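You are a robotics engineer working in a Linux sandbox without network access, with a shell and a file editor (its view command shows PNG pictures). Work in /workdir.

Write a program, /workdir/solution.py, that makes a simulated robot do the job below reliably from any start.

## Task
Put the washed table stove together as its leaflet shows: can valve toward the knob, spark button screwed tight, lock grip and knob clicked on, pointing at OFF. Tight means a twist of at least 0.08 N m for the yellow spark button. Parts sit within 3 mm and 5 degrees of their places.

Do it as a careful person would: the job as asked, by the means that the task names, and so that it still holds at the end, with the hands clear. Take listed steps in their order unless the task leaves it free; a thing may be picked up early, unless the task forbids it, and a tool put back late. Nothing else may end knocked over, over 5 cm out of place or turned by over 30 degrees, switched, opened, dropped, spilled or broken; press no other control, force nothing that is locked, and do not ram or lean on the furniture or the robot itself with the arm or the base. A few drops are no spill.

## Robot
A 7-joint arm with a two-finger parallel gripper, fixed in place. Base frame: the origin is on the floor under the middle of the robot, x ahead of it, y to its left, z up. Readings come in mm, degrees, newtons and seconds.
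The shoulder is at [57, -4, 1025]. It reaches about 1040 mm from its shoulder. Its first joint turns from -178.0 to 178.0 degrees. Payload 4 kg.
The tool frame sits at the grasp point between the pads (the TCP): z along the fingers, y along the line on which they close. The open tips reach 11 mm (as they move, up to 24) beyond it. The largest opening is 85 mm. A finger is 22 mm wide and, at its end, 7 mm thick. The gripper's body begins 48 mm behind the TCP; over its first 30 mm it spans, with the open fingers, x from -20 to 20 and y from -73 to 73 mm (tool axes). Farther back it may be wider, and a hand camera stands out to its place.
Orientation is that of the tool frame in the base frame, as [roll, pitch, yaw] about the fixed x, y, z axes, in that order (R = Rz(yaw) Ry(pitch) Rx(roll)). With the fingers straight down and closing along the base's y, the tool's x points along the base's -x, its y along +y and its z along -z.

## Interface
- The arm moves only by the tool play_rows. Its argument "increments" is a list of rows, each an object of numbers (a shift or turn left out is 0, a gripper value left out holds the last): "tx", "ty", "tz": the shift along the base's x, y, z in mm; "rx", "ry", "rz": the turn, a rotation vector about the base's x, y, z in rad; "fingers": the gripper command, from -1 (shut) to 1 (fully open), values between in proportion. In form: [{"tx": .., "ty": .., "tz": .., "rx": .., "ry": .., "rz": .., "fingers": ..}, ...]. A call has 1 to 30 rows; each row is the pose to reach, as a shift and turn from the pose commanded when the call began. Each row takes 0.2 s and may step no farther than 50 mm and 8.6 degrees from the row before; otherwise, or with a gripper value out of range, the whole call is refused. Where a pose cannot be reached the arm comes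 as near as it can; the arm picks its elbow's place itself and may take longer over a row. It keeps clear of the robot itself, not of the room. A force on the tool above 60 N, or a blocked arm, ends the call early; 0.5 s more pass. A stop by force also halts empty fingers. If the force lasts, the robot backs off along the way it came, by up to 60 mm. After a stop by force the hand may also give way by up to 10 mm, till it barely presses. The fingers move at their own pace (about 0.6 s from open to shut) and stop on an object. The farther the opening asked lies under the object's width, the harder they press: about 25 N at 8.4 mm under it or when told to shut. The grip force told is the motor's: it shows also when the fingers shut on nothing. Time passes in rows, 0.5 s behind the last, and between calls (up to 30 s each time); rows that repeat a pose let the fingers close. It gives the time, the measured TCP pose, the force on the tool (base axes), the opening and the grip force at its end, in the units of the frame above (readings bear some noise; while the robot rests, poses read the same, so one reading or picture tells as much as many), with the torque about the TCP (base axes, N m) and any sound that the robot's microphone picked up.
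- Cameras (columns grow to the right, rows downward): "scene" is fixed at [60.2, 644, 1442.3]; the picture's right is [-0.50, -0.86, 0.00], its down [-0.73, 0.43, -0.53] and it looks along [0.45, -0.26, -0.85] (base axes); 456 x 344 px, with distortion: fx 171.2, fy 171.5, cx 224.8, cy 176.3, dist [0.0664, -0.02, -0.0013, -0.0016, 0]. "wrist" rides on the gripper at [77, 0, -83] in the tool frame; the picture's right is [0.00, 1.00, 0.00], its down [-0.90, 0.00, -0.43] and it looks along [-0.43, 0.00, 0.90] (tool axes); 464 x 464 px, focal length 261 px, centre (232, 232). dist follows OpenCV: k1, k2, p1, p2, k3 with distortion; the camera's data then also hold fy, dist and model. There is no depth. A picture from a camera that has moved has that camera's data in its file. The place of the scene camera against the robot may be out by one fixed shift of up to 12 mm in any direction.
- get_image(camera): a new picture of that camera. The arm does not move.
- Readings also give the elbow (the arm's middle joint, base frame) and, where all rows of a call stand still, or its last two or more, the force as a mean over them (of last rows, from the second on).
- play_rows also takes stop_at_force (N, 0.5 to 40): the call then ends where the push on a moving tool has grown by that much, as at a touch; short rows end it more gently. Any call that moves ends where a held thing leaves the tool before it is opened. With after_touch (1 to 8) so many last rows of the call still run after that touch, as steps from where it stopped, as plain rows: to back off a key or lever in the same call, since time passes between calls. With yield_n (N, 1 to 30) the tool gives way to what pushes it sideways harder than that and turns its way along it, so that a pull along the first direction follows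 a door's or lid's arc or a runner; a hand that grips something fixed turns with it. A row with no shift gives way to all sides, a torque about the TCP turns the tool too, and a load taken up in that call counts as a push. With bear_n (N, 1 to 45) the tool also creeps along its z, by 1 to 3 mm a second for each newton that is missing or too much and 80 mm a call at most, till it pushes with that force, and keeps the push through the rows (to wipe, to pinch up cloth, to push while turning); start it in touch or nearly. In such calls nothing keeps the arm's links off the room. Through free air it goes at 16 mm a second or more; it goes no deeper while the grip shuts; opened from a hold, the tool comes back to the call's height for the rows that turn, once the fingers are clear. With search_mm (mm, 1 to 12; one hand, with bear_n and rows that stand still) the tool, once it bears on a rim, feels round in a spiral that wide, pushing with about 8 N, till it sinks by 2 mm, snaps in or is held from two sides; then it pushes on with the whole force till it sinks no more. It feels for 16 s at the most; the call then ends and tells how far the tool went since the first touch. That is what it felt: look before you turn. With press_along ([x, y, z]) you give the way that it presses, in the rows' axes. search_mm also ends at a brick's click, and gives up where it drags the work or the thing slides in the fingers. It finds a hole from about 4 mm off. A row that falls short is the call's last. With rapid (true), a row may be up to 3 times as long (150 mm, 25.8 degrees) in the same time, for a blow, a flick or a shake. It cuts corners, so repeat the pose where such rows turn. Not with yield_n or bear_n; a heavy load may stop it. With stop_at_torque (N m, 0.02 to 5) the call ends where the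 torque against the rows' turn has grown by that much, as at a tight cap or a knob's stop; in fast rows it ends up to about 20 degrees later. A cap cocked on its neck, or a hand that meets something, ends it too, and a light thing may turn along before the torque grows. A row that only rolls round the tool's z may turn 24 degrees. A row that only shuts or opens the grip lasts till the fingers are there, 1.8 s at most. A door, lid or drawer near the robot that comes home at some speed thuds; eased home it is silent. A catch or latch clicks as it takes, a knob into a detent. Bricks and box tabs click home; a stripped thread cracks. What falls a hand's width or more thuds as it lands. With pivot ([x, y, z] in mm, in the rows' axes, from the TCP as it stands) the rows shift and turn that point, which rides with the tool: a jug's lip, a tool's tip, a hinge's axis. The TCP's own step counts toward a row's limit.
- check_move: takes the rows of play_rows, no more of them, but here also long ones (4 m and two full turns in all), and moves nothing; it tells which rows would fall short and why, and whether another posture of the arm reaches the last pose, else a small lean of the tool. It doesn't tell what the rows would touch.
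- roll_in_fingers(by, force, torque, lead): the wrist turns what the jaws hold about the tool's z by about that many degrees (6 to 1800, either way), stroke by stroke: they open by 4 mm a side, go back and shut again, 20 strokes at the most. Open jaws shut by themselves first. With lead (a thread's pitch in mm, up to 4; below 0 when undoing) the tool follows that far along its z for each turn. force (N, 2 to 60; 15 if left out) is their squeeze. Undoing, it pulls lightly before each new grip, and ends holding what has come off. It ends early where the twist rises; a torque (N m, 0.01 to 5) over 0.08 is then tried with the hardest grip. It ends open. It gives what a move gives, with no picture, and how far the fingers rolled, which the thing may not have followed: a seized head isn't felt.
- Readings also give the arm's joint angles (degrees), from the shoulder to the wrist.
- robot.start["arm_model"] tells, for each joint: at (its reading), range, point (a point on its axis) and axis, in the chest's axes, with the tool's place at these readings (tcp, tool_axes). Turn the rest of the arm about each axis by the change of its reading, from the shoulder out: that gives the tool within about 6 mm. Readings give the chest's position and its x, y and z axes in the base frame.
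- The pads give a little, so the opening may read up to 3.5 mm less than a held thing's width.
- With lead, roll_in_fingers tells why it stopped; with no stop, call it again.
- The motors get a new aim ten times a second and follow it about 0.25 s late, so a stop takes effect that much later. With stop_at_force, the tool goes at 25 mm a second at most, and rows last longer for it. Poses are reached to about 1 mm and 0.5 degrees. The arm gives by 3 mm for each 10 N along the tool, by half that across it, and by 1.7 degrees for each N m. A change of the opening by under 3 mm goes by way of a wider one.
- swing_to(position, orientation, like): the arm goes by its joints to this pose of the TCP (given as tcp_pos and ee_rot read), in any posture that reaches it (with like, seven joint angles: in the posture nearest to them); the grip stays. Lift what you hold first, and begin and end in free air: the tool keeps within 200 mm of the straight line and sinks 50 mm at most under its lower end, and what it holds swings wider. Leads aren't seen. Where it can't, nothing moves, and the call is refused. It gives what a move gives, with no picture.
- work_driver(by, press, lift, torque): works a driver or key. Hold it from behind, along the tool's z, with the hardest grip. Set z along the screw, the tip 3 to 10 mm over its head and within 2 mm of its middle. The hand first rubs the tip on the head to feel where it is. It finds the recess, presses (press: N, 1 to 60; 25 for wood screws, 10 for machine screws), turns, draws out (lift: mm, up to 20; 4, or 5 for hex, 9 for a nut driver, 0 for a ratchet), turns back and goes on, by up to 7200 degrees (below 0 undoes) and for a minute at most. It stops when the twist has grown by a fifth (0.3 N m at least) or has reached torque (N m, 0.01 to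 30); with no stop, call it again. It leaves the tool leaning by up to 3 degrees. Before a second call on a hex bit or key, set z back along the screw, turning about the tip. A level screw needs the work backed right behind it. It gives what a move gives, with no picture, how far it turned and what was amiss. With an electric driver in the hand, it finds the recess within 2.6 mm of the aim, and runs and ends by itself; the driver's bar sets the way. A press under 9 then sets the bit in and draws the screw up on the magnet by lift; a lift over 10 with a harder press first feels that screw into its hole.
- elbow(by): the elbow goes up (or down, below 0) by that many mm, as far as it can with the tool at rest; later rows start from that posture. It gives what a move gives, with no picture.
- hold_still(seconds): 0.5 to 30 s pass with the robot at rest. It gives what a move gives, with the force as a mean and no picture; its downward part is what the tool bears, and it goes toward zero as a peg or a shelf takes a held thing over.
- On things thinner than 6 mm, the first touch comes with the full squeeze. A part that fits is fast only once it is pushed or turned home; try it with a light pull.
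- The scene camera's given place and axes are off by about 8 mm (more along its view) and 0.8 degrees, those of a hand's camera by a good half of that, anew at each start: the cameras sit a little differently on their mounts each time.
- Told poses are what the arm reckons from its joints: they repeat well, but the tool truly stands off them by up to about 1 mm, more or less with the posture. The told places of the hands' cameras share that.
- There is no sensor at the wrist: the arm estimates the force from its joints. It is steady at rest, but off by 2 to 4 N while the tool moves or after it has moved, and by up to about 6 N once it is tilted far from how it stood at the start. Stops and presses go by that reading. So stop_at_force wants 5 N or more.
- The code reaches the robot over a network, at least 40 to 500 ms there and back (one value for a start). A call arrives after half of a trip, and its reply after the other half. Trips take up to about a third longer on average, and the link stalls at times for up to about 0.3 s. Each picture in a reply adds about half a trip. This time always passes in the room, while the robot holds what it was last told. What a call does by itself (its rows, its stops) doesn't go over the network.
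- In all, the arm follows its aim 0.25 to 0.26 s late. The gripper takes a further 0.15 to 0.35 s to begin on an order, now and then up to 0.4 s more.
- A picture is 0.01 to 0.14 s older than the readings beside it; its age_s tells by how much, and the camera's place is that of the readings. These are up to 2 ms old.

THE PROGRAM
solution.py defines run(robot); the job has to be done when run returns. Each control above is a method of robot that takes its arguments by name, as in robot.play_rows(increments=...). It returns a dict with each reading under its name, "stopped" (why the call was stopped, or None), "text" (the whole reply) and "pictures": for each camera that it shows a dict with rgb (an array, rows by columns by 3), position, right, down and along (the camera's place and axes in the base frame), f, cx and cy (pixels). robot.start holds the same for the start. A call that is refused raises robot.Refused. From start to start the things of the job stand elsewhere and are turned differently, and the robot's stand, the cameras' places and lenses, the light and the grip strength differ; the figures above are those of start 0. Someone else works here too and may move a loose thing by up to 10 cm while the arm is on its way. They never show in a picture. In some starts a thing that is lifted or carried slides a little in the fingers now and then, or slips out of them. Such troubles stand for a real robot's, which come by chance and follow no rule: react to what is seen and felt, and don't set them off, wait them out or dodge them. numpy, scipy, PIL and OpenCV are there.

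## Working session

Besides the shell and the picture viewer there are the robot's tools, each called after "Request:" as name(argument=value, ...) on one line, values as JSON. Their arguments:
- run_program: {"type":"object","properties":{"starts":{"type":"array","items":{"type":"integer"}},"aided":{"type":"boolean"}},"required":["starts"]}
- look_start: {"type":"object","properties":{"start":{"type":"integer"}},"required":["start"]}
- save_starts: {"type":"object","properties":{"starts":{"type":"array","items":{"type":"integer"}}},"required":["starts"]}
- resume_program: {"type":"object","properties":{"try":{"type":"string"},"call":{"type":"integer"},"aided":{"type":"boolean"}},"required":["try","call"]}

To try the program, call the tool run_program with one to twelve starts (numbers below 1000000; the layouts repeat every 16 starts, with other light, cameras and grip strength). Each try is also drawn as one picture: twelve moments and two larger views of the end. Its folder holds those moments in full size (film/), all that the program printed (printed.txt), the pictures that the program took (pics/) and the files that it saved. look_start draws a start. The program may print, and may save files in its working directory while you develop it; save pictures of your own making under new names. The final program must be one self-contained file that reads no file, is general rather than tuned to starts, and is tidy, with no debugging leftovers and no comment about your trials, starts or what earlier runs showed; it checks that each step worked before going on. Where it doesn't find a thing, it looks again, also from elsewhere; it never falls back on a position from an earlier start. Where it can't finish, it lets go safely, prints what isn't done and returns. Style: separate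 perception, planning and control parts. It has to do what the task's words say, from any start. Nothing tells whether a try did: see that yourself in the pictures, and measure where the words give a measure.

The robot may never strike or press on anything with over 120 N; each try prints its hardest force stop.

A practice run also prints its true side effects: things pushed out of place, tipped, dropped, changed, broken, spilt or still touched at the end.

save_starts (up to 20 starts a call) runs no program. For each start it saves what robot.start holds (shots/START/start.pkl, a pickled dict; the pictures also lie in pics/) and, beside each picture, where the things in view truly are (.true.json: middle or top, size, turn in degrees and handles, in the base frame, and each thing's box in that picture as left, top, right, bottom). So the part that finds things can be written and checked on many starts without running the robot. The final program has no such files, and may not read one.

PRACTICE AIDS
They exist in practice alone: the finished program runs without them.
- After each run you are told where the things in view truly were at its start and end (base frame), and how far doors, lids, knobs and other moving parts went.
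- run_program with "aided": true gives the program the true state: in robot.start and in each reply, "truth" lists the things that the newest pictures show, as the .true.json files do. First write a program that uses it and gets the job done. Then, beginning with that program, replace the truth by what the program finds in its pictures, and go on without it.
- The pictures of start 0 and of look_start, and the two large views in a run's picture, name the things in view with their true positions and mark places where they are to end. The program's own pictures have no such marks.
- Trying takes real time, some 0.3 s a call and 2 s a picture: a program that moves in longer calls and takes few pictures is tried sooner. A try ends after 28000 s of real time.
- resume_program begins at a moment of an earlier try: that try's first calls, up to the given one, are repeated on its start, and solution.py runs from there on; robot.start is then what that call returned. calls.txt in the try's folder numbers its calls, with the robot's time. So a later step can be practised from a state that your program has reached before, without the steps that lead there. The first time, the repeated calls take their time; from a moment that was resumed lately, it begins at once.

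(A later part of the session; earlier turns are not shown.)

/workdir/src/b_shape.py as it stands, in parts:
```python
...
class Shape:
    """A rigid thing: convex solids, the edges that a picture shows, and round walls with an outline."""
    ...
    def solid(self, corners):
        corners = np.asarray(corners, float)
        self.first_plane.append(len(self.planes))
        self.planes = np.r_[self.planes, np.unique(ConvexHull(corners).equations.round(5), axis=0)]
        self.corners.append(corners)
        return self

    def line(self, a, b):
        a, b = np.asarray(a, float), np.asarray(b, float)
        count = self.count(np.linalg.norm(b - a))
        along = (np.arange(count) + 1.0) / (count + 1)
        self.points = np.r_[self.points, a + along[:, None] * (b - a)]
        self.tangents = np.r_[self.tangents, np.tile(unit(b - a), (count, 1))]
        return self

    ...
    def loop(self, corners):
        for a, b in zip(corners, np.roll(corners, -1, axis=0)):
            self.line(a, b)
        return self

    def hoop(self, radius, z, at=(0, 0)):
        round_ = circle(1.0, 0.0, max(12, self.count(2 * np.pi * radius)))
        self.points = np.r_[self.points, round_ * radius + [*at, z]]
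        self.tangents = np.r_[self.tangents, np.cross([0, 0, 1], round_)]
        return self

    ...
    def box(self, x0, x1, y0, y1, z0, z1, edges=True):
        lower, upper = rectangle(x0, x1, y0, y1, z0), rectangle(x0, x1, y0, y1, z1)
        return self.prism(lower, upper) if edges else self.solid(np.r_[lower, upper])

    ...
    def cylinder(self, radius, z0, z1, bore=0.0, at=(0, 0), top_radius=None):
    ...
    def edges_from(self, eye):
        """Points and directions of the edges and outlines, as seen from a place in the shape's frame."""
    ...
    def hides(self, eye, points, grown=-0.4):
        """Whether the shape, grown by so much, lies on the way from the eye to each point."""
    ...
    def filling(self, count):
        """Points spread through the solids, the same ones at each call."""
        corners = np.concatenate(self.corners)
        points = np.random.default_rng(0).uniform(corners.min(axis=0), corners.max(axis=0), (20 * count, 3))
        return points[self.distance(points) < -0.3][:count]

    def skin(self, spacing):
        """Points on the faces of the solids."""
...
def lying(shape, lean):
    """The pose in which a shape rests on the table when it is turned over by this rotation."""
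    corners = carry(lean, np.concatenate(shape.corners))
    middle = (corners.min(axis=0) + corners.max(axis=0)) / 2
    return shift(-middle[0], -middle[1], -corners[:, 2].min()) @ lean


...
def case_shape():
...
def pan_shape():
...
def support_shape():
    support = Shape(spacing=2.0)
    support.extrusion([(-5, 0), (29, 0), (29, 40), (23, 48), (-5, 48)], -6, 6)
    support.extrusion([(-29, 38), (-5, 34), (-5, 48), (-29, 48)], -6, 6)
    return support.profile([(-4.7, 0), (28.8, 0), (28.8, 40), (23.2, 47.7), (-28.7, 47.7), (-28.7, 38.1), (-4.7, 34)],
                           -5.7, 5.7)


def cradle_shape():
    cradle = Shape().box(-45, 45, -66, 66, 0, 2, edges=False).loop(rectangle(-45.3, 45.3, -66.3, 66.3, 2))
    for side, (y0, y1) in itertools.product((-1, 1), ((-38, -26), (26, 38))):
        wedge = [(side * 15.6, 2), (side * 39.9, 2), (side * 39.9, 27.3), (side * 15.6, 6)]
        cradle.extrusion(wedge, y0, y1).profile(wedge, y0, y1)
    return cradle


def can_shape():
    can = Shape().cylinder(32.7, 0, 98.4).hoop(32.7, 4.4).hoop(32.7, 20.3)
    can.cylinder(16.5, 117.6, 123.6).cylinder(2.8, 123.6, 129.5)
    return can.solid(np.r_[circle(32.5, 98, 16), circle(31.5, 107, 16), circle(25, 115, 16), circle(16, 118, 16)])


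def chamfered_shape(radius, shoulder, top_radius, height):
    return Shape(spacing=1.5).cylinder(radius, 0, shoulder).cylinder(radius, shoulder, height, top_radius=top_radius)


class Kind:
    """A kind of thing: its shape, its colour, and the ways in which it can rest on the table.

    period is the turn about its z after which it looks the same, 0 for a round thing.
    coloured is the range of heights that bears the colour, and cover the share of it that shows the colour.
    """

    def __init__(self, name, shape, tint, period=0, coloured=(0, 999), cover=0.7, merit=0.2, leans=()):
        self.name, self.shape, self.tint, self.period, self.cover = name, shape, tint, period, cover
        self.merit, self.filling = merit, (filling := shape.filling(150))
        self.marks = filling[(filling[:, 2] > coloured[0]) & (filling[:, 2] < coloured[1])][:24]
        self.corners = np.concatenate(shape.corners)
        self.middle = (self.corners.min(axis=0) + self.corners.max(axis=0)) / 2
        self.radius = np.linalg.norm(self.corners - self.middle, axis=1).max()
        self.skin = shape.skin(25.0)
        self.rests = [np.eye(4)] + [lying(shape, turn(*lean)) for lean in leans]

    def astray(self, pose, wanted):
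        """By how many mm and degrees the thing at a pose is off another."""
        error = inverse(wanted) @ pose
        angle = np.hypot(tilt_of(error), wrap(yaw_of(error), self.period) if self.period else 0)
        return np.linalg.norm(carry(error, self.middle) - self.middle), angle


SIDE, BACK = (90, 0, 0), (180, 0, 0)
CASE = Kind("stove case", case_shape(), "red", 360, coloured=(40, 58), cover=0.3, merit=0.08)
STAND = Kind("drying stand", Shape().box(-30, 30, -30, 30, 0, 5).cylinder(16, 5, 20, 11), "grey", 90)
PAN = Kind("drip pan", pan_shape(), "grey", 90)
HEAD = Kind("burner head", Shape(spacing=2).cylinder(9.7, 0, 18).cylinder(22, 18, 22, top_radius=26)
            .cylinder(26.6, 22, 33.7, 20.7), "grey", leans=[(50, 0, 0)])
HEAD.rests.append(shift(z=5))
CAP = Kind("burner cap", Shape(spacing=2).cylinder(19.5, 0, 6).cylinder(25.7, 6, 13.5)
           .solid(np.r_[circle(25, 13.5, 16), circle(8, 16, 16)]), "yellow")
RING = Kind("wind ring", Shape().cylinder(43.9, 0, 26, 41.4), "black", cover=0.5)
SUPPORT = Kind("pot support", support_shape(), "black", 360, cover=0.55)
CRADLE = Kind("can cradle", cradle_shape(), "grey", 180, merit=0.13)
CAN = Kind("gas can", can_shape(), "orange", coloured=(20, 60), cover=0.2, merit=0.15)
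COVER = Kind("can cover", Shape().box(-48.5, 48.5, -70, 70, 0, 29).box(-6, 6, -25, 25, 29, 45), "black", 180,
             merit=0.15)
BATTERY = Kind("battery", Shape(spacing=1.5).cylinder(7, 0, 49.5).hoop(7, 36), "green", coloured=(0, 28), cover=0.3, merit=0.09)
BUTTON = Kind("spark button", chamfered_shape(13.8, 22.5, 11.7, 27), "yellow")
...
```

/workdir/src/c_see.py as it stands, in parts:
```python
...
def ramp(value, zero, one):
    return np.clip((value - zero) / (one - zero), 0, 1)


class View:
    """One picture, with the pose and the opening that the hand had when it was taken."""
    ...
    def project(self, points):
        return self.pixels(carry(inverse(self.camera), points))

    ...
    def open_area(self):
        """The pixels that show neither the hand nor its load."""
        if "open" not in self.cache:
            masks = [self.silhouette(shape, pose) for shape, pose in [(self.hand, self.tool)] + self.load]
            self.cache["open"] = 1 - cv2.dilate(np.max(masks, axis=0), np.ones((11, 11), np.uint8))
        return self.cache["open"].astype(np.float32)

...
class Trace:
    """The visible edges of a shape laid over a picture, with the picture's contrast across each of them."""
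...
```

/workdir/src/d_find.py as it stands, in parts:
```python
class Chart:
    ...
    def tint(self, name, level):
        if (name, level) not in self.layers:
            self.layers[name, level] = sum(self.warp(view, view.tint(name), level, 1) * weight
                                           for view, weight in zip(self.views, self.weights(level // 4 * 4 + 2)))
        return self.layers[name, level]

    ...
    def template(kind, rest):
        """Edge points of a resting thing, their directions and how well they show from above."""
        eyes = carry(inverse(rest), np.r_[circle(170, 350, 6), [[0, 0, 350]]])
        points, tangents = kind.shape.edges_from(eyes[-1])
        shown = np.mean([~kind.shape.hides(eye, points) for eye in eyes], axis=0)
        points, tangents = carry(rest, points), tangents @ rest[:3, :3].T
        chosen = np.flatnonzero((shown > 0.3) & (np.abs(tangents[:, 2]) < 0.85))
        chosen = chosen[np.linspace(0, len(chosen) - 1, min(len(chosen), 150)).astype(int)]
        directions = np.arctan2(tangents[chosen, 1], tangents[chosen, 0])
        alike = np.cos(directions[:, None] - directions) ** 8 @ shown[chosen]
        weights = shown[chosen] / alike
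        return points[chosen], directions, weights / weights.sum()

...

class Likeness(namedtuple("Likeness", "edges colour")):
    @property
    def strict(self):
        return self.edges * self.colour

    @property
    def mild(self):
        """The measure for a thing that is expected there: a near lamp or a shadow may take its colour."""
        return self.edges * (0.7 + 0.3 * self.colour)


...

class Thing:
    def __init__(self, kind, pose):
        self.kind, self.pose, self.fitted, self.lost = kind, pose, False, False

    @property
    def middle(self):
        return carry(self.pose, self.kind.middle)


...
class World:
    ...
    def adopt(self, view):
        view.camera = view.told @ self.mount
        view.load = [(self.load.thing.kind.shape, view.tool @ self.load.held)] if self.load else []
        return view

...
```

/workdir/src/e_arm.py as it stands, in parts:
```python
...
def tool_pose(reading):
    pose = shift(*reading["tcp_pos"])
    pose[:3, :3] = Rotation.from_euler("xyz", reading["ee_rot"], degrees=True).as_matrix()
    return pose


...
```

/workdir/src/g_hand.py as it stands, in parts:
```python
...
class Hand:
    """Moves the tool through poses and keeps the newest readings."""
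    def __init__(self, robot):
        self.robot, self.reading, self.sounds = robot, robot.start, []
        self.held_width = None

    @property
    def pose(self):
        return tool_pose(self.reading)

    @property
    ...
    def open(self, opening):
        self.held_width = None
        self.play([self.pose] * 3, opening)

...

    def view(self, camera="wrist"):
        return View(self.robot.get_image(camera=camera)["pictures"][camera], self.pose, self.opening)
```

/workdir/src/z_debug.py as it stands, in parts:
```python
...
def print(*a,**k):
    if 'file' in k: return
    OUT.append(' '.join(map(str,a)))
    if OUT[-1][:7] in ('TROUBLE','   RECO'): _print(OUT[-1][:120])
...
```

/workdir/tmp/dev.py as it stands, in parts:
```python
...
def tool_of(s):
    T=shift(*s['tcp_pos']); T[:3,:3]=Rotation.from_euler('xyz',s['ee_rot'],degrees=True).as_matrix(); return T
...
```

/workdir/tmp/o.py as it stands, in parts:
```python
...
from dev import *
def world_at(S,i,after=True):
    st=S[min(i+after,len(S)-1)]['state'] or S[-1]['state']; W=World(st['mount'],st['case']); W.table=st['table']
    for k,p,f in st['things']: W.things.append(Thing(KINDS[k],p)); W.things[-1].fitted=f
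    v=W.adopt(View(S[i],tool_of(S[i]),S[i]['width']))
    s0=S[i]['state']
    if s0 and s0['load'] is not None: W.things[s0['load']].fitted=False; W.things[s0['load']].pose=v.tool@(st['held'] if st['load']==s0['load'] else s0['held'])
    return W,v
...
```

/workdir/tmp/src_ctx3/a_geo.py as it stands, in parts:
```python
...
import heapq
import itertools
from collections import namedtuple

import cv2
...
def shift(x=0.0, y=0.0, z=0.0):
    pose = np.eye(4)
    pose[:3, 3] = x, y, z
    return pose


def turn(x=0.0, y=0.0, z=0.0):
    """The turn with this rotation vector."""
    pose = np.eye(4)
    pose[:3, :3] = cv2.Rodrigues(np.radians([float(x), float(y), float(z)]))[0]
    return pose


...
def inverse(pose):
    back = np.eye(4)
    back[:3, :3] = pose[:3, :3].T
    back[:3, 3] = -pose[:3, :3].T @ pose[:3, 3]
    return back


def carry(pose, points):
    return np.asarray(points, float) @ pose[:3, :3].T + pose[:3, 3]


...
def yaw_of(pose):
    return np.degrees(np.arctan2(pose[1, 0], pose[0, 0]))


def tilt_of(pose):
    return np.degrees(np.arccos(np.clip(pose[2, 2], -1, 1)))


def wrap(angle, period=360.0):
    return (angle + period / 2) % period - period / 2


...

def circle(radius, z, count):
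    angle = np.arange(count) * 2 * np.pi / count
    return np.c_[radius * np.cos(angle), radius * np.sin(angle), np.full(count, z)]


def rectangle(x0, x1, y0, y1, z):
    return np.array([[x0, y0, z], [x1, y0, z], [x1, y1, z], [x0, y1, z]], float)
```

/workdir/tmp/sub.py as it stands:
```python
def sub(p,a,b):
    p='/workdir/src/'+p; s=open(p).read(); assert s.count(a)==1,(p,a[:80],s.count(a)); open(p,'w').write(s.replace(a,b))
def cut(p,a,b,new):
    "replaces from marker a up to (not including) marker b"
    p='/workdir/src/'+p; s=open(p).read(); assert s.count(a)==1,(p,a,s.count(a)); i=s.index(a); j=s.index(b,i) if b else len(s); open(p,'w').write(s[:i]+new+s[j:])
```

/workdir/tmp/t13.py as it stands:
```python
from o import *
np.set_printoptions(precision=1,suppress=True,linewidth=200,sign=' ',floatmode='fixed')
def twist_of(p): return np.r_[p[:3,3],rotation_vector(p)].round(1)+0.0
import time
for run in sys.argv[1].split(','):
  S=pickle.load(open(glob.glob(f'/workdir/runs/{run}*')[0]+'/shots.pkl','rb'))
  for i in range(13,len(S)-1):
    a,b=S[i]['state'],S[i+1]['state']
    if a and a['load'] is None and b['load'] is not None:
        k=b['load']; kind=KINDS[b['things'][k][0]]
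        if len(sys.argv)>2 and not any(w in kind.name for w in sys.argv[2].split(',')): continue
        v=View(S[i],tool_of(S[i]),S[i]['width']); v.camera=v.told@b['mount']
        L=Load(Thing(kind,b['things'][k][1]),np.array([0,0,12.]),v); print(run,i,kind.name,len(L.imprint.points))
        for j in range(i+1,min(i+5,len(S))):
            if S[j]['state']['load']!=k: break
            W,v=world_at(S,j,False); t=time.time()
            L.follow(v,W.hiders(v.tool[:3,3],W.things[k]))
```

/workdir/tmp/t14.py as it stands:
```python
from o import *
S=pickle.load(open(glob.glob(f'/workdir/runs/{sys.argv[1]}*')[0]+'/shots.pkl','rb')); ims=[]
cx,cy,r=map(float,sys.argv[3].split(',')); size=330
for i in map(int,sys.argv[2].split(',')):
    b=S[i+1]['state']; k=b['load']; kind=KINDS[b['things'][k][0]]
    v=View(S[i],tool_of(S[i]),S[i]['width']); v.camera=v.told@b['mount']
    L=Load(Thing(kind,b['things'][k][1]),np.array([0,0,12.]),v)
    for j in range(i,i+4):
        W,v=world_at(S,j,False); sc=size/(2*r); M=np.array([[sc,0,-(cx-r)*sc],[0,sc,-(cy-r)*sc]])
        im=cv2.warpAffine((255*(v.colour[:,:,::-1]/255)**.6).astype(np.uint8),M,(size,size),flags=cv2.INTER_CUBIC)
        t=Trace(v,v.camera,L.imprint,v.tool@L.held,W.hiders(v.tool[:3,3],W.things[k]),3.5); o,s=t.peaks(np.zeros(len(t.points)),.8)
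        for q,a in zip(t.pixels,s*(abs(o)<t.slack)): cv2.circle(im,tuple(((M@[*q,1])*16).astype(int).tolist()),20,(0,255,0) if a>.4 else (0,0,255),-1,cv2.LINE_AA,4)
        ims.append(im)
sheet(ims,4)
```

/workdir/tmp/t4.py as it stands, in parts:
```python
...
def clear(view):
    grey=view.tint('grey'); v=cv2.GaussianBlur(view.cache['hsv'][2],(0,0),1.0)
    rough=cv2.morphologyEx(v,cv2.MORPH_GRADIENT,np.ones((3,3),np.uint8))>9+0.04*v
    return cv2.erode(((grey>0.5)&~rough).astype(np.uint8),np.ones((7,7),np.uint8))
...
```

```bash
cd /workdir
rm -rf tmp/src_ctx4; cp -r src tmp/src_ctx4; cd tmp && python - <<'E'
from sub import *
sub('g_hand.py','''        self.held_width = None

    @property
    def pose(self):
        return tool_pose(self.reading)
''','''        self.held_width, self.camera, self.bias = None, None, np.eye(4)

    @property
    def pose(self):
        return self.bias @ tool_pose(self.reading)
''')
cut('g_hand.py','    def view(self, camera="wrist"):',None,'''    def view(self, camera="wrist"):
        view = View(self.robot.get_image(camera=camera)["pictures"][camera], self.pose, self.opening)
        if camera == "wrist" and self.camera is not None:
            view.tool = view.told @ inverse(self.camera)
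        return view
''')
sub('d_find.py','''class Thing:''','''def reconcile(views):
    """The told place of the camera on the tool, and the fixed shift by which the tool's readings stand off it."""
    terms = np.concatenate([np.c_[view.tool[:3, :3], np.eye(3)] for view in views] + [0.5 * np.eye(6)[3:]])
    ways = np.concatenate([view.told[:3, 3] - view.tool[:3, 3] for view in views] + [np.zeros(3)])
    numbers = np.linalg.lstsq(terms, ways, rcond=None)[0]
    camera = shift(*numbers[:3])
    camera[:3, :3] = Rotation.from_matrix([view.tool[:3, :3].T @ view.told[:3, :3] for view in views]).mean().as_matrix()
    return camera, shift(*numbers[3:])


class Thing:''')
s=open('o.py').read()
s=s.replace("def world_at(S,i,after=True):","""CAMS={}
def view_of(S,i):
    if id(S) not in CAMS: CAMS[id(S)]=reconcile([View(s,tool_of(s),85) for s in S[1:13]])
    v=View(S[i],tool_of(S[i]),S[i]['width']); v.tool=v.told@inverse(CAMS[id(S)][0]); return v
def world_at(S,i,after=True):""").replace("W.adopt(View(S[i],tool_of(S[i]),S[i]['width']))","W.adopt(view_of(S,i))")
open('o.py','w').write(s)
for f in ('t13.py','t14.py'):
    s=open(f).read().replace("View(S[i],tool_of(S[i]),S[i]['width'])","view_of(S,i)"); s=s.replace("  for i in range(13,len(S)-1):","  CAMS.clear(); view_of(S,1); print(*map(twist_of,CAMS[id(S)]))\n  for i in range(13,len(S)-1):"); open(f,'w').write(s)
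E
OMP_NUM_THREADS=1 timeout 550 python t13.py 017,016_start4 2>&1 | cut -c1-150
```

```text
[ 76.7  -0.1 -82.9 -20.0 -20.0  88.4] [ 0.6  0.0  0.2  0.0  0.0  0.0]
017 15 drip pan 427
   slid [ 0.0  0.0  0.0  0.0  0.2  0.0] 0.90 [ 0.0  0.0  0.0  0.0  0.2  0.0] 0.90
   slid [ 0.0  0.0  0.0  0.0  0.0  0.0] 0.90 [ 0.0  0.0  0.0  0.0  0.1  0.0] 0.90
   slid [ 0.0  0.0  0.0  0.0  0.0  0.0] 0.92 [ 0.0  0.0  0.0  0.0  0.0  0.0] 0.92
017 22 burner head 184
   slid [ 0.0  0.0  0.0  0.0  0.0  0.0] 0.81 [ 0.0  0.0  0.1 -0.1  0.0  0.0] 0.81
   slid [ 0.0  0.0  0.0  0.0  0.0  0.0] 0.83 [-0.2  0.0  0.2  0.0 -0.2  0.0] 0.84
   slid [ 0.0  0.0  0.0  0.0  0.0  0.0] 0.78 [ 0.0  0.0  0.0  0.0  0.0  0.0] 0.78
017 29 burner cap 79
   slid [ 0.0  0.0  0.0  0.0  0.0  0.0] 0.71 [ 0.2  0.1 -0.2  0.1  0.4  0.0] 0.71
   slid [ 0.0  0.0  0.0  0.0  0.0  0.0] 0.69 [ 0.0  0.1  0.0  0.1  0.1  0.0] 0.68
   slid [ 0.0  0.0  0.0  0.0  0.0  0.0] 0.70 [ 0.2  0.1 -0.3  0.1  0.1  0.0] 0.70
017 36 wind ring 147
   slid [ 0.0  0.0  0.0  0.0  0.0  0.0] 0.78 [ 0.0  0.0 -0.1 -0.1  0.1  0.0] 0.78
   slid [ 0.0  0.0  0.0  0.0  0.0  0.0] 0.75 [ 0.0  0.0  0.0  0.0 -0.2  0.0] 0.74
   slid [ 0.0  0.0  0.0  0.0  0.0  0.0] 0.60 [-0.4 -0.1 -0.2 -0.3  1.1  0.0] 0.66
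017 46 pot support 65
   slid [ 0.0  0.0  0.0  0.0  0.0  0.0] 0.69 [ 0.1 -0.1 -0.2  0.2 -0.1 -0.1] 0.69
   slid [ 0.0  0.0  0.0  0.0  0.0  0.0] 0.54 [ 1.1 -0.4  0.6  0.5  9.2 -0.3] 0.63
   slid [ 0.0  0.0  0.0  0.0  0.0  0.0] 0.54 [ 6.9  0.0  4.5  0.1  0.7  0.0] 0.59
017 53 pot support 42
   slid [ 0.0  0.0  0.0  0.0  0.0  0.0] 0.73 [-0.2  0.0  0.3  0.0 -0.6  0.0] 0.73
   slid [ 0.0  0.0  0.0  0.0  0.0  0.0] 0.70 [-0.3  0.0  0.4  0.0 -0.6 -0.1] 0.70
   slid [ 0.0  0.0  0.0  0.0  0.0  0.0] 0.68 [ 0.5  0.0 -0.4  0.0  0.2 -0.1] 0.69
017 60 pot support 54
   slid [ 0.0  0.0  0.0  0.0  0.0  0.0] 0.72 [-0.1  0.0  0.1 -0.1 -0.1  0.0] 0.72
   slid [ 0.0  0.0  0.0  0.0  0.0  0.0] 0.75 [ 0.0  0.0  0.1  0.0 -0.1  0.0] 0.74
   slid [ 0.0  0.0  0.0  0.0  0.0  0.0] 0.57 [ 0.7 -0.3 -0.7  0.3  0.2 -0.2] 0.66
   slid [ 0.0  0.0  0.0  0.0  0.0  0.0] 0.61 [ 0.5 -0.3 -0.5  0.2  0.2 -0.2] 0.65
017 101 gas can 237
   slid [ 0.0  0.0  0.0  0.0  0.1  0.0] 0.43 [ -2.4   0.0  -5.4   0.0 -10.3  -0.2] 0.72
   slid [ 0.0  0.0  0.0  0.0  0.0  0.0] 0.77 [ 0.8  0.1  0.0  0.0  0.8 -0.2] 0.79
   slid [ 0.0  0.0  0.0  0.0  0.0  0.0] 0.75 [ 0.9  0.1  0.1  0.0  0.9 -0.2] 0.80
   slid [ 0.0  0.0  0.0  0.0  0.0  0.0] 0.80 [ 0.8  0.1 -0.1  0.0  0.8 -0.2] 0.81
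017 113 can cover 101
   slid [-0.1  0.0 -0.1  0.0 -0.1  0.0] 0.43 [-2.9 -0.5  7.2  0.9  3.9 -0.1] 0.62
   slid [ 0.1  0.0  0.1  0.0  0.1  0.0] 0.69 [-0.9  0.3  2.7 -0.5  1.9 -0.3] 0.78
   slid [ 0.0  0.0  0.0  0.0  0.1  0.0] 0.29 [ 2.6  0.6 -4.1 -1.2  1.3  0.0] 0.68
   slid [ 0.0  0.0  0.0  0.0  0.0  0.0] 0.36 [ 1.8  0.3  8.2 -0.7 -5.7  0.3] 0.80
017 131 battery 76
   slid [ 0.0  0.0  0.0  0.0  0.0  0.0] 0.66 [-0.4  0.0  0.6 -0.1 -0.1  0.0] 0.67
   slid [ 0.0  0.0  0.0  0.0  0.0  0.0] 0.63 [-0.6  0.0  0.9  0.0  0.3  0.0] 0.63
   slid [ 0.0  0.0  0.0  0.0  0.0  0.0] 0.55 [-0.2 -0.1  0.4  0.0 -0.7  0.0] 0.55
017 138 spark button 105
   slid [ 0.0  0.0  0.0  0.0  0.0  0.0] 0.79 [ 0.1  0.0 -0.1  0.0  0.2  0.0] 0.80
   slid [ 0.0  0.0  0.0  0.0  0.0  0.0] 0.77 [ 0.1  0.0 -0.2  0.1  0.1  0.0] 0.77
   slid [ 0.0  0.0  0.0  0.0 -0.1  0.0] 0.73 [ 0.4  0.1 -0.2  0.5 -2.4  0.0] 0.81
   slid [ 0.0  0.0  0.0  0.0  0.0  0.0] 0.35 [ 1.1  0.2 -0.6  0.4 -6.3  0.0] 0.80
017 156 lock grip 68
   slid [ 0.0  0.0  0.0  0.0  0.0  0.0] 0.47 [ 0.1  0.0 -0.1  0.0 -0.4  0.0] 0.47
   slid [ 0.0  0.0  0.0  0.0  0.0  0.0] 0.45 [ 0.1  0.0 -0.1  0.1 -0.3  0.0] 0.46
   slid [ 0.0  0.0  0.0  0.0  0.0  0.0] 0.46 [-0.2  0.1  0.2  0.0 -2.0  0.0] 0.45
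   slid [ 0.0  0.0  0.0  0.0  0.0  0.0] 0.34 [ 0.3  0.0 -0.3  0.0 -5.0  0.0] 0.42
017 165 gas knob 99
   slid [ 0.0  0.0  0.0  0.0  0.0  0.0] 0.75 [ 0.0  0.0  0.1  0.0  0.0  0.0] 0.75
   slid [ 0.0  0.0  0.0  0.0  0.0  0.0] 0.69 [ 0.0  0.0  0.0  0.0  0.0  0.0] 0.69
   slid [ 0.0  0.0  0.0  0.0  0.0  0.0] 0.66 [ 0.1  0.0 -0.1  0.0  0.1  0.0] 0.66
   slid [ 0.0  0.0  0.0  0.0  0.0  0.0] 0.67 [ 0.1  0.0 -0.1  0.0 -0.1  0.0] 0.67
[ 76.7   0.0 -82.9 -20.0 -20.1  88.3] [ 0.7  0.1  0.0  0.0  0.0  0.0]
016_start4 15 drip pan 405
   slid [ 0.0  0.0  0.0  0.0  0.0  0.0] 0.88 [ 0.0  0.0  0.0  0.0  0.0  0.0] 0.88
   slid [ 0.0  0.0  0.0  0.0  0.0  0.0] 0.90 [ 0.0  0.0  0.0  0.0  0.0  0.0] 0.90
   slid [ 0.0  0.0  0.0  0.0  0.2  0.0] 0.91 [ 0.0  0.0  0.0  0.0  0.3  0.0] 0.91
016_start4 22 burner head 191
   slid [ 0.0  0.0  0.0  0.0  0.0  0.0] 0.80 [-0.1  0.0  0.0 -0.2 -0.1  0.0] 0.79
   slid [ 0.0  0.0  0.0  0.0  0.0  0.0] 0.75 [ 0.0  0.0  0.0  0.1 -0.1  0.0] 0.75
   slid [ 0.0  0.0  0.0  0.0  0.0  0.0] 0.73 [ 0.0  0.0  0.0 -0.1  0.1  0.0] 0.74
016_start4 29 burner cap 86
   slid [ 0.0  0.0  0.0  0.0  0.0  0.0] 0.72 [ 0.0  0.0  0.0 -0.1  0.0  0.0] 0.70
   slid [ 0.0  0.0  0.0  0.0  0.0  0.0] 0.73 [ 0.0  0.0 -0.2 -0.1  0.3  0.0] 0.73
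   slid [ 0.0  0.0  0.0  0.0  0.0  0.0] 0.75 [ 0.0  0.0  0.0 -0.2  0.0  0.0] 0.75
016_start4 36 wind ring 148
   slid [ 0.0  0.0  0.0  0.0  0.0  0.0] 0.72 [ 0.0  0.0  0.1 -0.4  0.0  0.0] 0.74
   slid [ 0.0  0.0  0.0  0.0  0.0  0.0] 0.70 [-0.1 -0.1  0.1 -0.4  0.0  0.0] 0.71
   slid [ 0.0  0.0  0.0  0.0  0.0  0.0] 0.64 [-0.1 -0.1  0.0 -0.4  0.1  0.0] 0.65
016_start4 43 pot support 22
   slid [ 0.0  0.0  0.0  0.0  0.0  0.0] 0.58 [ 0.2  0.0  1.0  0.0  7.9  0.0] 0.61
   slid [ 0.0  0.0  0.0  0.0  0.0  0.0] 0.54 [ 6.3 -0.2  4.1  0.1 -8.2 -0.2] 0.66
   slid [ 0.0  0.0  0.0  0.0  0.0  0.0] 0.49 [  3.0  -0.2   1.8   0.1 -17.0  -0.2] 0.59
016_start4 50 pot support 59
   slid [ 0.0  0.0  0.0  0.0  0.0  0.0] 0.80 [-0.2  0.0  0.3  0.1  0.0  0.0] 0.79
   slid [ 0.0  0.0  0.0  0.0  0.0  0.0] 0.79 [-0.1  0.0  0.2  0.0  0.0  0.0] 0.79
   slid [ 0.0  0.0  0.0  0.0  0.0  0.0] 0.66 [-0.1  0.0  0.1  0.1  0.0  0.0] 0.66
016_start4 57 pot support 46
   slid [ 0.0  0.0  0.0  0.0  0.0  0.0] 0.63 [-0.2  0.0  0.3  0.0 -0.4  0.1] 0.64
   slid [ 0.0  0.0  0.0  0.0  0.0  0.0] 0.58 [-0.1  0.0  0.2  0.0 -0.2  0.0] 0.58
   slid [ 0.0  0.0  0.0  0.0  0.0  0.0] 0.59 [-0.4  0.0  0.5  0.0 -1.2  0.1] 0.57
016_start4 64 pot support 51
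   slid [ 0.0  0.0  0.0  0.0  0.0  0.0] 0.78 [-0.2  0.0  0.1  0.0  0.3 -0.1] 0.78
   slid [ 0.0  0.0  0.0  0.0  0.0  0.0] 0.71 [-0.3  0.0  0.5 -0.1  0.4  0.0] 0.69
   slid [ 0.0  0.0  0.0  0.0  0.0  0.0] 0.74 [-0.2  0.0  0.3 -0.3  0.3  0.1] 0.77
   slid [ 0.0  0.0  0.0  0.0  0.0  0.0] 0.72 [ 0.6  0.0 -0.3  0.0 -0.2  0.0] 0.72
016_start4 72 can cradle 156
   slid [ 0.0  0.0  0.0  0.0  0.1  0.0] 0.84 [ 0.1  0.1 -0.3 -0.2  0.2  0.0] 0.82
   slid [ 0.0  0.0  0.0  0.0  0.0  0.0] 0.69 [-0.2 -0.1  0.2  0.0 -0.1  0.1] 0.71
   slid [ 0.0  0.0  0.0  0.0  0.0  0.0] 0.76 [-0.4 -0.1  0.3 -0.2  0.1  0.0] 0.75
016_start4 79 gas can 130
   slid [ 0.0  0.0  0.0  0.0  0.0  0.0] 0.80 [ 0.0  0.0  0.1  0.0  0.1 -0.1] 0.79
   slid [ 0.0  0.0  0.0  0.0  0.0  0.0] 0.84 [ 0.0  0.0  0.0  0.0  0.1 -0.1] 0.84
   slid [ 0.0  0.0  0.0  0.0  0.0  0.0] 0.85 [ 0.0  0.0  0.0  0.0  0.0 -0.1] 0.84
   slid [ 0.0  0.0  0.0  0.0  0.0  0.0] 0.84 [ 0.0  0.0  0.0  0.0  0.0 -0.1] 0.84
016_start4 96 can cover 88
   slid [ 0.0  0.0  0.0  0.0  0.0  0.0] 0.85 [-0.1  0.0  0.1  0.0  0.1  0.0] 0.85
   slid [ 0.0  0.0  0.0  0.0  0.0  0.0] 0.87 [ 0.0  0.0  0.1  0.0  0.0  0.0] 0.87
   slid [ 0.0  0.0  0.0  0.0  0.0  0.0] 0.87 [-0.1  0.1  0.3  0.0  0.0  0.0] 0.87
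016_start4 103 battery 64
   slid [ 0.0  0.0  0.0  0.0 -0.1  0.0] 0.84 [-0.3  0.0  0.5  0.0 -0.1  0.0] 0.84
   slid [ 0.0  0.0  0.0  0.0  0.0  0.0] 0.83 [-0.2  0.0  0.3  0.0  0.1  0.0] 0.83
   slid [ 0.0  0.0  0.0  0.0  0.0  0.0] 0.55 [-0.3  0.0  0.6  0.0 -2.1  0.0] 0.55
016_start4 110 spark button 111
   slid [ 0.0  0.0  0.0  0.0  0.0  0.0] 0.81 [ 0.2  0.0 -0.3  0.0  0.2  0.0] 0.81
   slid [ 0.0  0.0  0.0  0.0  0.0  0.0] 0.80 [ 0.1  0.0 -0.2  0.0  0.0  0.0] 0.80
   slid [ 0.1  0.0  0.1  0.0 -0.1  0.0] 0.81 [ 0.2  0.0  0.2  0.1 -1.6  0.0] 0.82
016_start4 117 lock grip 53
   slid [ 0.0  0.0  0.0  0.0  0.0  0.0] 0.36 [  9.0   0.4   4.8   0.0 -17.4   0.1] 0.47
   slid [ 0.0  0.0  0.0  0.0  0.0  0.0] 0.42 [  9.1   0.2   4.9   0.0 -17.4   0.1] 0.45
   slid [ 0.0  0.0  0.0  0.0  0.0  0.0] 0.35 [ 0.3  0.0 -0.5  0.0 -0.6  0.0] 0.35
016_start4 124 gas knob 87
   slid [ 0.0  0.0  0.0  0.0  0.0  0.0] 0.82 [-0.2  0.0  0.2  0.0 -0.3  0.0] 0.82
   slid [ 0.0  0.0  0.0  0.0  0.0  0.0] 0.80 [-0.1  0.0  0.1  0.1 -0.2  0.0] 0.80
   slid [ 0.0  0.0  0.0  0.0  0.0  0.0] 0.74 [ 0.0  0.0 -0.1  0.1 -0.2  0.0] 0.73
```

```bash
cd /workdir && ls -la --time-style=full-iso runs/008_*/solution.py runs/008_*/shots.pkl runs/007_*/solution.py | awk '{print $7,$9}'; df -h /workdir | tail -1; free -m; nproc; tail -1 runs/017_start2/log.txt runs/016_start4/log.txt; du -sh runs/017_start2/pics
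```

```text
12:29:44.131129381 runs/007_start2/solution.py
12:29:22.732995866 runs/007_start3/solution.py
12:29:23.666156493 runs/007_start4/solution.py
12:29:23.851433026 runs/007_start5/solution.py
12:29:45.354071946 runs/007_start6/solution.py
12:29:22.375631990 runs/007_start7/solution.py
12:29:44.789801212 runs/007_start8/solution.py
12:31:49.653070321 runs/008_start10/shots.pkl
12:31:09.772744707 runs/008_start10/solution.py
12:31:48.332061556 runs/008_start11/shots.pkl
12:31:07.767277912 runs/008_start11/solution.py
12:32:05.813005524 runs/008_start12/shots.pkl
12:31:28.883828286 runs/008_start12/solution.py
12:32:08.114464206 runs/008_start13/shots.pkl
12:31:32.683129953 runs/008_start13/solution.py
12:31:45.945004686 runs/008_start14/shots.pkl
12:31:08.370311914 runs/008_start14/solution.py
12:32:03.799505840 runs/008_start15/shots.pkl
12:31:29.849596917 runs/008_start15/solution.py
12:31:51.323464936 runs/008_start9/shots.pkl
12:31:09.860759240 runs/008_start9/solution.py
/dev/vda        252G  2.4G   79G   3% /
               total        used        free      shared  buff/cache   available
Mem:            3984         303        3727          13         155        3680
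Swap:              0           0           0
2
59M	runs/017_start2/picstail: option used in invalid context -- 1
```

```bash
cd /workdir && tail -n1 runs/017_start2/log.txt; tail -n1 runs/016_start4/log.txt; ls runs/017_start2/pics | head -8; ls runs/017_start2/pics | wc -l; cd tmp && python - <<'E'
from sub import *
cut('b_shape.py','class Kind:',None,'''class Kind:
    """A kind of thing: its shape, its colour, and the ways in which it can rest on the table.

    period is the turn about its z after which it looks the same, 0 for a round thing.
    coloured is the range of heights that bears the colour, and cover the share of it that shows the colour.
    leans are the turns that lay it over into its other rests.
    """

    def __init__(self, name, shape, tint, period=0, coloured=(0, 999), cover=0.7, merit=0.2, leans=()):
        self.name, self.shape, self.tint, self.period, self.cover = name, shape, tint, period, cover
        self.merit, self.filling = merit, (filling := shape.filling(150))
        self.marks = filling[(filling[:, 2] > coloured[0]) & (filling[:, 2] < coloured[1])][:24]
        self.corners = np.concatenate(shape.corners)
        self.middle = (self.corners.min(axis=0) + self.corners.max(axis=0)) / 2
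        self.radius = np.linalg.norm(self.corners - self.middle, axis=1).max()
        self.skin, self.round = shape.skin(25.0), bool(shape.barrels) and period in (0, 360)
        self.rests = [np.eye(4)] + [lying(shape, turn(*lean)) for lean in leans]
        self.usual_rests = self.rests[:1]

    def astray(self, pose, wanted):
        """By how many mm and degrees the thing at a pose is off another."""
        error = inverse(wanted) @ pose
        angle = np.hypot(tilt_of(error), wrap(yaw_of(error), self.period) if self.period else 0)
        return np.linalg.norm(carry(error, self.middle) - self.middle), angle

    def attitudes(self, step, least, most):
        """Orientations, so many degrees apart, that lean away from the nearest rest by an angle between the two."""
        count = int(41253 / step ** 2)
        for k in range(count):
            tilt, heading = np.degrees(np.arccos(1 - (2 * k + 1) / count)), 137.508 * k
            for spin in [heading] if self.round else np.arange(0, self.period - step / 2, step):
                attitude = turn(z=heading) @ turn(y=tilt) @ turn(z=spin - heading)
                nearest = max(attitude[2, :3] @ rest[2, :3] for rest in self.rests)
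                if least <= np.degrees(np.arccos(min(nearest, 1))) < most:
                    yield attitude


SIDE, BACK = (0, 90, 0), (0, 180, 0)
CASE = Kind("stove case", case_shape(), "red", 360, coloured=(40, 58), cover=0.3, merit=0.08)
STAND = Kind("drying stand", Shape().box(-30, 30, -30, 30, 0, 5).cylinder(16, 5, 20, 11), "grey", 90)
PAN = Kind("drip pan", pan_shape(), "grey", 90)
HEAD = Kind("burner head", Shape(spacing=2).cylinder(9.7, 0, 18).cylinder(22, 18, 22, top_radius=26)
            .cylinder(26.6, 22, 33.7, 20.7), "grey", leans=[(0, 50, 0), SIDE, BACK])
HEAD.usual_rests = HEAD.rests[:2] + [shift(z=5)]
CAP = Kind("burner cap", Shape(spacing=2).cylinder(19.5, 0, 6).cylinder(25.7, 6, 13.5)
           .solid(np.r_[circle(25, 13.5, 16), circle(8, 16, 16)]), "yellow", leans=[SIDE, BACK])
RING = Kind("wind ring", Shape().cylinder(43.9, 0, 26, 41.4), "black", cover=0.5, leans=[SIDE])
SUPPORT = Kind("pot support", support_shape(), "black", 360, cover=0.55, leans=[(90, 0, 0), (-90, 0, 0), SIDE, BACK])
CRADLE = Kind("can cradle", cradle_shape(), "grey", 180, merit=0.13)
CAN = Kind("gas can", can_shape(), "orange", coloured=(20, 60), cover=0.2, merit=0.15, leans=[SIDE])
COVER = Kind("can cover", Shape().box(-48.5, 48.5, -70, 70, 0, 29).box(-6, 6, -25, 25, 29, 45), "black", 180,
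             merit=0.15)
BATTERY = Kind("battery", Shape(spacing=1.5).cylinder(7, 0, 49.5).hoop(7, 36), "green", coloured=(0, 28), cover=0.3,
               merit=0.09, leans=[SIDE, BACK])
BUTTON = Kind("spark button", chamfered_shape(13.8, 22.5, 11.7, 27), "yellow", leans=[SIDE, BACK])
LOCK = Kind("lock grip", chamfered_shape(9.8, 19.5, 6.7, 24.6), "blue", leans=[SIDE, BACK])
KNOB = Kind("gas knob", chamfered_shape(17, 13, 16, 18.5).loop(rectangle(1, 15, -1.7, 1.7, 18.8)), "black", 360,
            cover=0.45, leans=[SIDE, BACK])
LOOSE = {PAN: 1, HEAD: 1, CAP: 1, RING: 1, SUPPORT: 4, CRADLE: 1, CAN: 1, COVER: 1, BATTERY: 1, BUTTON: 1, LOCK: 1,
         KNOB: 1, STAND: 1}
''')
sub('d_find.py','''class Likeness(''','''class Volume:
    """What pictures show of new edges and of a kind's colour, in each cell of a box that stands on the table."""
    BINS = 8

    def __init__(self, kind, views, known, foot, span, height):
        self.kind, self.views, self.cell = kind, views, np.clip(kind.radius / 12, 2.5, 6.0)
        self.margin = int(kind.radius / self.cell) + 2
        self.counts = (np.array([height, 2 * span, 2 * span]) / self.cell).astype(int) + 2 * self.margin
        self.corner, self.middle = foot - [span, span, 0] - self.margin * self.cell, foot + [0, 0, height / 2]
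        self.strides = np.array([1, self.counts[2], self.counts[2] * self.counts[1]])
        cells = np.moveaxis(np.indices(self.counts, np.float32)[::-1], 0, -1).reshape(-1, self.counts[2], 3)
        self.edges, colour = [], 0
        for view in views:
            pixels = view.project(cells * self.cell + self.corner).astype(np.float32)
            slack = int(round(0.9 * self.cell * view.focal / np.linalg.norm(view.camera[:3, 3] - self.middle)))
            self.edges.append([cv2.remap(image, pixels, None, cv2.INTER_NEAREST).ravel()
                               for image in self.new_edges(view, known, slack)])
            colour += cv2.remap(view.tint(kind.tint) * view.open_area(), pixels, None, cv2.INTER_NEAREST).ravel()
        self.colour = np.uint8(2 * colour + 0.5)

    def bins(self, directions):
        return np.rint(np.arctan2(directions[..., 1], directions[..., 0]) / np.pi * self.BINS).astype(int) % self.BINS

    def new_edges(self, view, known, slack):
        """For each direction, from 0 to 4, how clear an edge that no known thing accounts for is near each pixel."""
        smooth = cv2.GaussianBlur(np.sqrt(view.colour + 10), (0, 0), 0.8)
        dx, dy = (cv2.Sobel(smooth, -1, 1 - k, k, scale=1 / 8) for k in (0, 1))
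        xx, yy, xy = (cv2.blur((a * b).mean(axis=2), (3, 3)) for a, b in ((dx, dx), (dy, dy), (dx, dy)))
        old = np.zeros((self.BINS, *xx.shape), np.uint8)
        for shape, pose in known:
            trace = Trace(view, view.camera, shape, pose, [other for other in known if other[1] is not pose], 1)
            along = trace.normals[:, ::-1] * [1, -1] * 0.6 * shape.spacing / np.linalg.norm(trace.pixel_steps[:, :1], axis=2)
            for pixel, step, k in zip(trace.pixels, along, self.bins(along)):
                cv2.line(old[k], *(np.rint(pixel + side * step).astype(int).tolist() for side in (-1, 1)), 1, 3)
        round_ = cv2.getStructuringElement(cv2.MORPH_ELLIPSE, (2 * slack + 1,) * 2)
        for k in range(self.BINS):
            angle = 2 * np.pi * k / self.BINS
            agreement = ((yy - xx) * np.cos(angle) - 2 * xy * np.sin(angle)) / (xx + yy + 0.12 ** 2)
            fresh = view.open_area() * (1 - 0.7 * (old[k] | old[k - 1] | old[(k + 1) % self.BINS]))
            yield np.uint8(4 * cv2.dilate(np.float32(ramp(agreement, 0.25, 0.85) * fresh), round_) + 0.5)

    def terms(self, pose):
        """Pairs of a volume and of the point of a thing at this pose that should find something in it."""
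        shape, terms = self.kind.shape, [(self.colour, mark) for mark in carry(pose, self.kind.marks[:8])]
        for view, edges in zip(self.views, self.edges):
            eye = carry(inverse(pose), view.camera[:3, 3])
            points, tangents = (some(array, 110) for array in shape.edges_from(eye))
            shown = ~shape.hides(eye, points)
            points, ends = (carry(pose, some(array[shown], 40)) for array in (points, points + tangents))
            terms += [(edges[k], point) for k, point in zip(self.bins(view.project(ends) - view.project(points)), points)]
        return terms

    def search(self, attitude):
        """The likeliest place of the thing in this orientation, as (score, pose)."""
        pose = shift(*self.middle) @ attitude @ shift(*-self.kind.middle)
        lowest = self.margin + int((self.middle[2] - carry(pose, self.kind.corners)[:, 2].min()) / self.cell)
        first, levels = self.strides @ (self.margin, self.margin, lowest), max(self.counts[0] - self.margin - lowest - 1, 1)
        total, terms = np.zeros(levels * self.strides[2], np.uint16), self.terms(pose)
        starts = first + np.rint((np.array([point for _, point in terms]) - self.middle) / self.cell).astype(int) @ self.strides
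        parts = [volume[start:start + len(total)] for (volume, _), start in zip(terms, starts)]
        for k in range(0, len(parts), 30):
            total += functools.reduce(operator.iadd, parts[k + 1:k + 30], parts[k].copy())
        total = total.reshape(levels, *self.counts[1:])[:, :-2 * self.margin, :-2 * self.margin]
        z, y, x = np.unravel_index(total.argmax(), total.shape)
        place = self.corner + self.cell * np.array([x + self.margin, y + self.margin, z + lowest])
        return total[z, y, x] / (4 * len(terms)), shift(*(place - self.middle)) @ pose


class Likeness(''')
sub('a_geo.py','import itertools\n','import itertools\nimport operator\n')
sub('a_geo.py','def circle(','''def some(array, most):
    """At most so many rows, evenly chosen."""
    return array[np.linspace(0, len(array) - 1, min(len(array), most)).astype(int)]


def circle(''')
sub('d_find.py','''        chosen = np.flatnonzero((shown > 0.3) & (np.abs(tangents[:, 2]) < 0.85))
        chosen = chosen[np.linspace(0, len(chosen) - 1, min(len(chosen), 150)).astype(int)]
''','''        chosen = some(np.flatnonzero((shown > 0.3) & (np.abs(tangents[:, 2]) < 0.85)), 150)
''')
E
grep -n "pic \|TROUBLE\|RECOVER" ../runs/017_start2/log.txt | sed -n '86,104p'; for r in 1 2 3; do grep -n "pic " ../runs/016_start$r/log.txt | tail -6 | tr '\n' ' '; echo; done
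```

```text
cpu 55.504464872
cpu 32.536630938
000_scene.json
000_scene.png
000_wrist.json
000_wrist.png
001_scene.json
001_scene.png
004_wrist.json
004_wrist.png
348
428: #235 pic 84
433: #238 pic 85
438: #241 pic 86
441:TROUBLE pot support: it does not go in
450: #246 pic 87
453: #248 pic 88
458: #252 pic 89
463: #255 pic 90
469: #257 pic 91
477: #261 pic 92
483: #265 pic 93
491: #268 pic 94
494: #270 pic 95
499:TROUBLE gas can: the fingers did not get hold of it
502: #276 pic 96
504: #278 pic 97
507: #281 pic 98
512:   RECOVER pot support True [309.8 329.2 763.7]
513:   RECOVER pot support False [156.7 533.3 815.1]
47: #39 pic 18 52: #43 pic 19 71: #46 pic 20 72: #47 pic 21 76: #51 pic 22 79: #54 pic 23 
34: #30 pic 14 39: #34 pic 15 57: #36 pic 16 58: #37 pic 17 61: #40 pic 18 63: #42 pic 19 
153: #96 pic 35 158: #100 pic 36 176: #102 pic 37 177: #103 pic 38 180: #106 pic 39 183: #109 pic 40 
```

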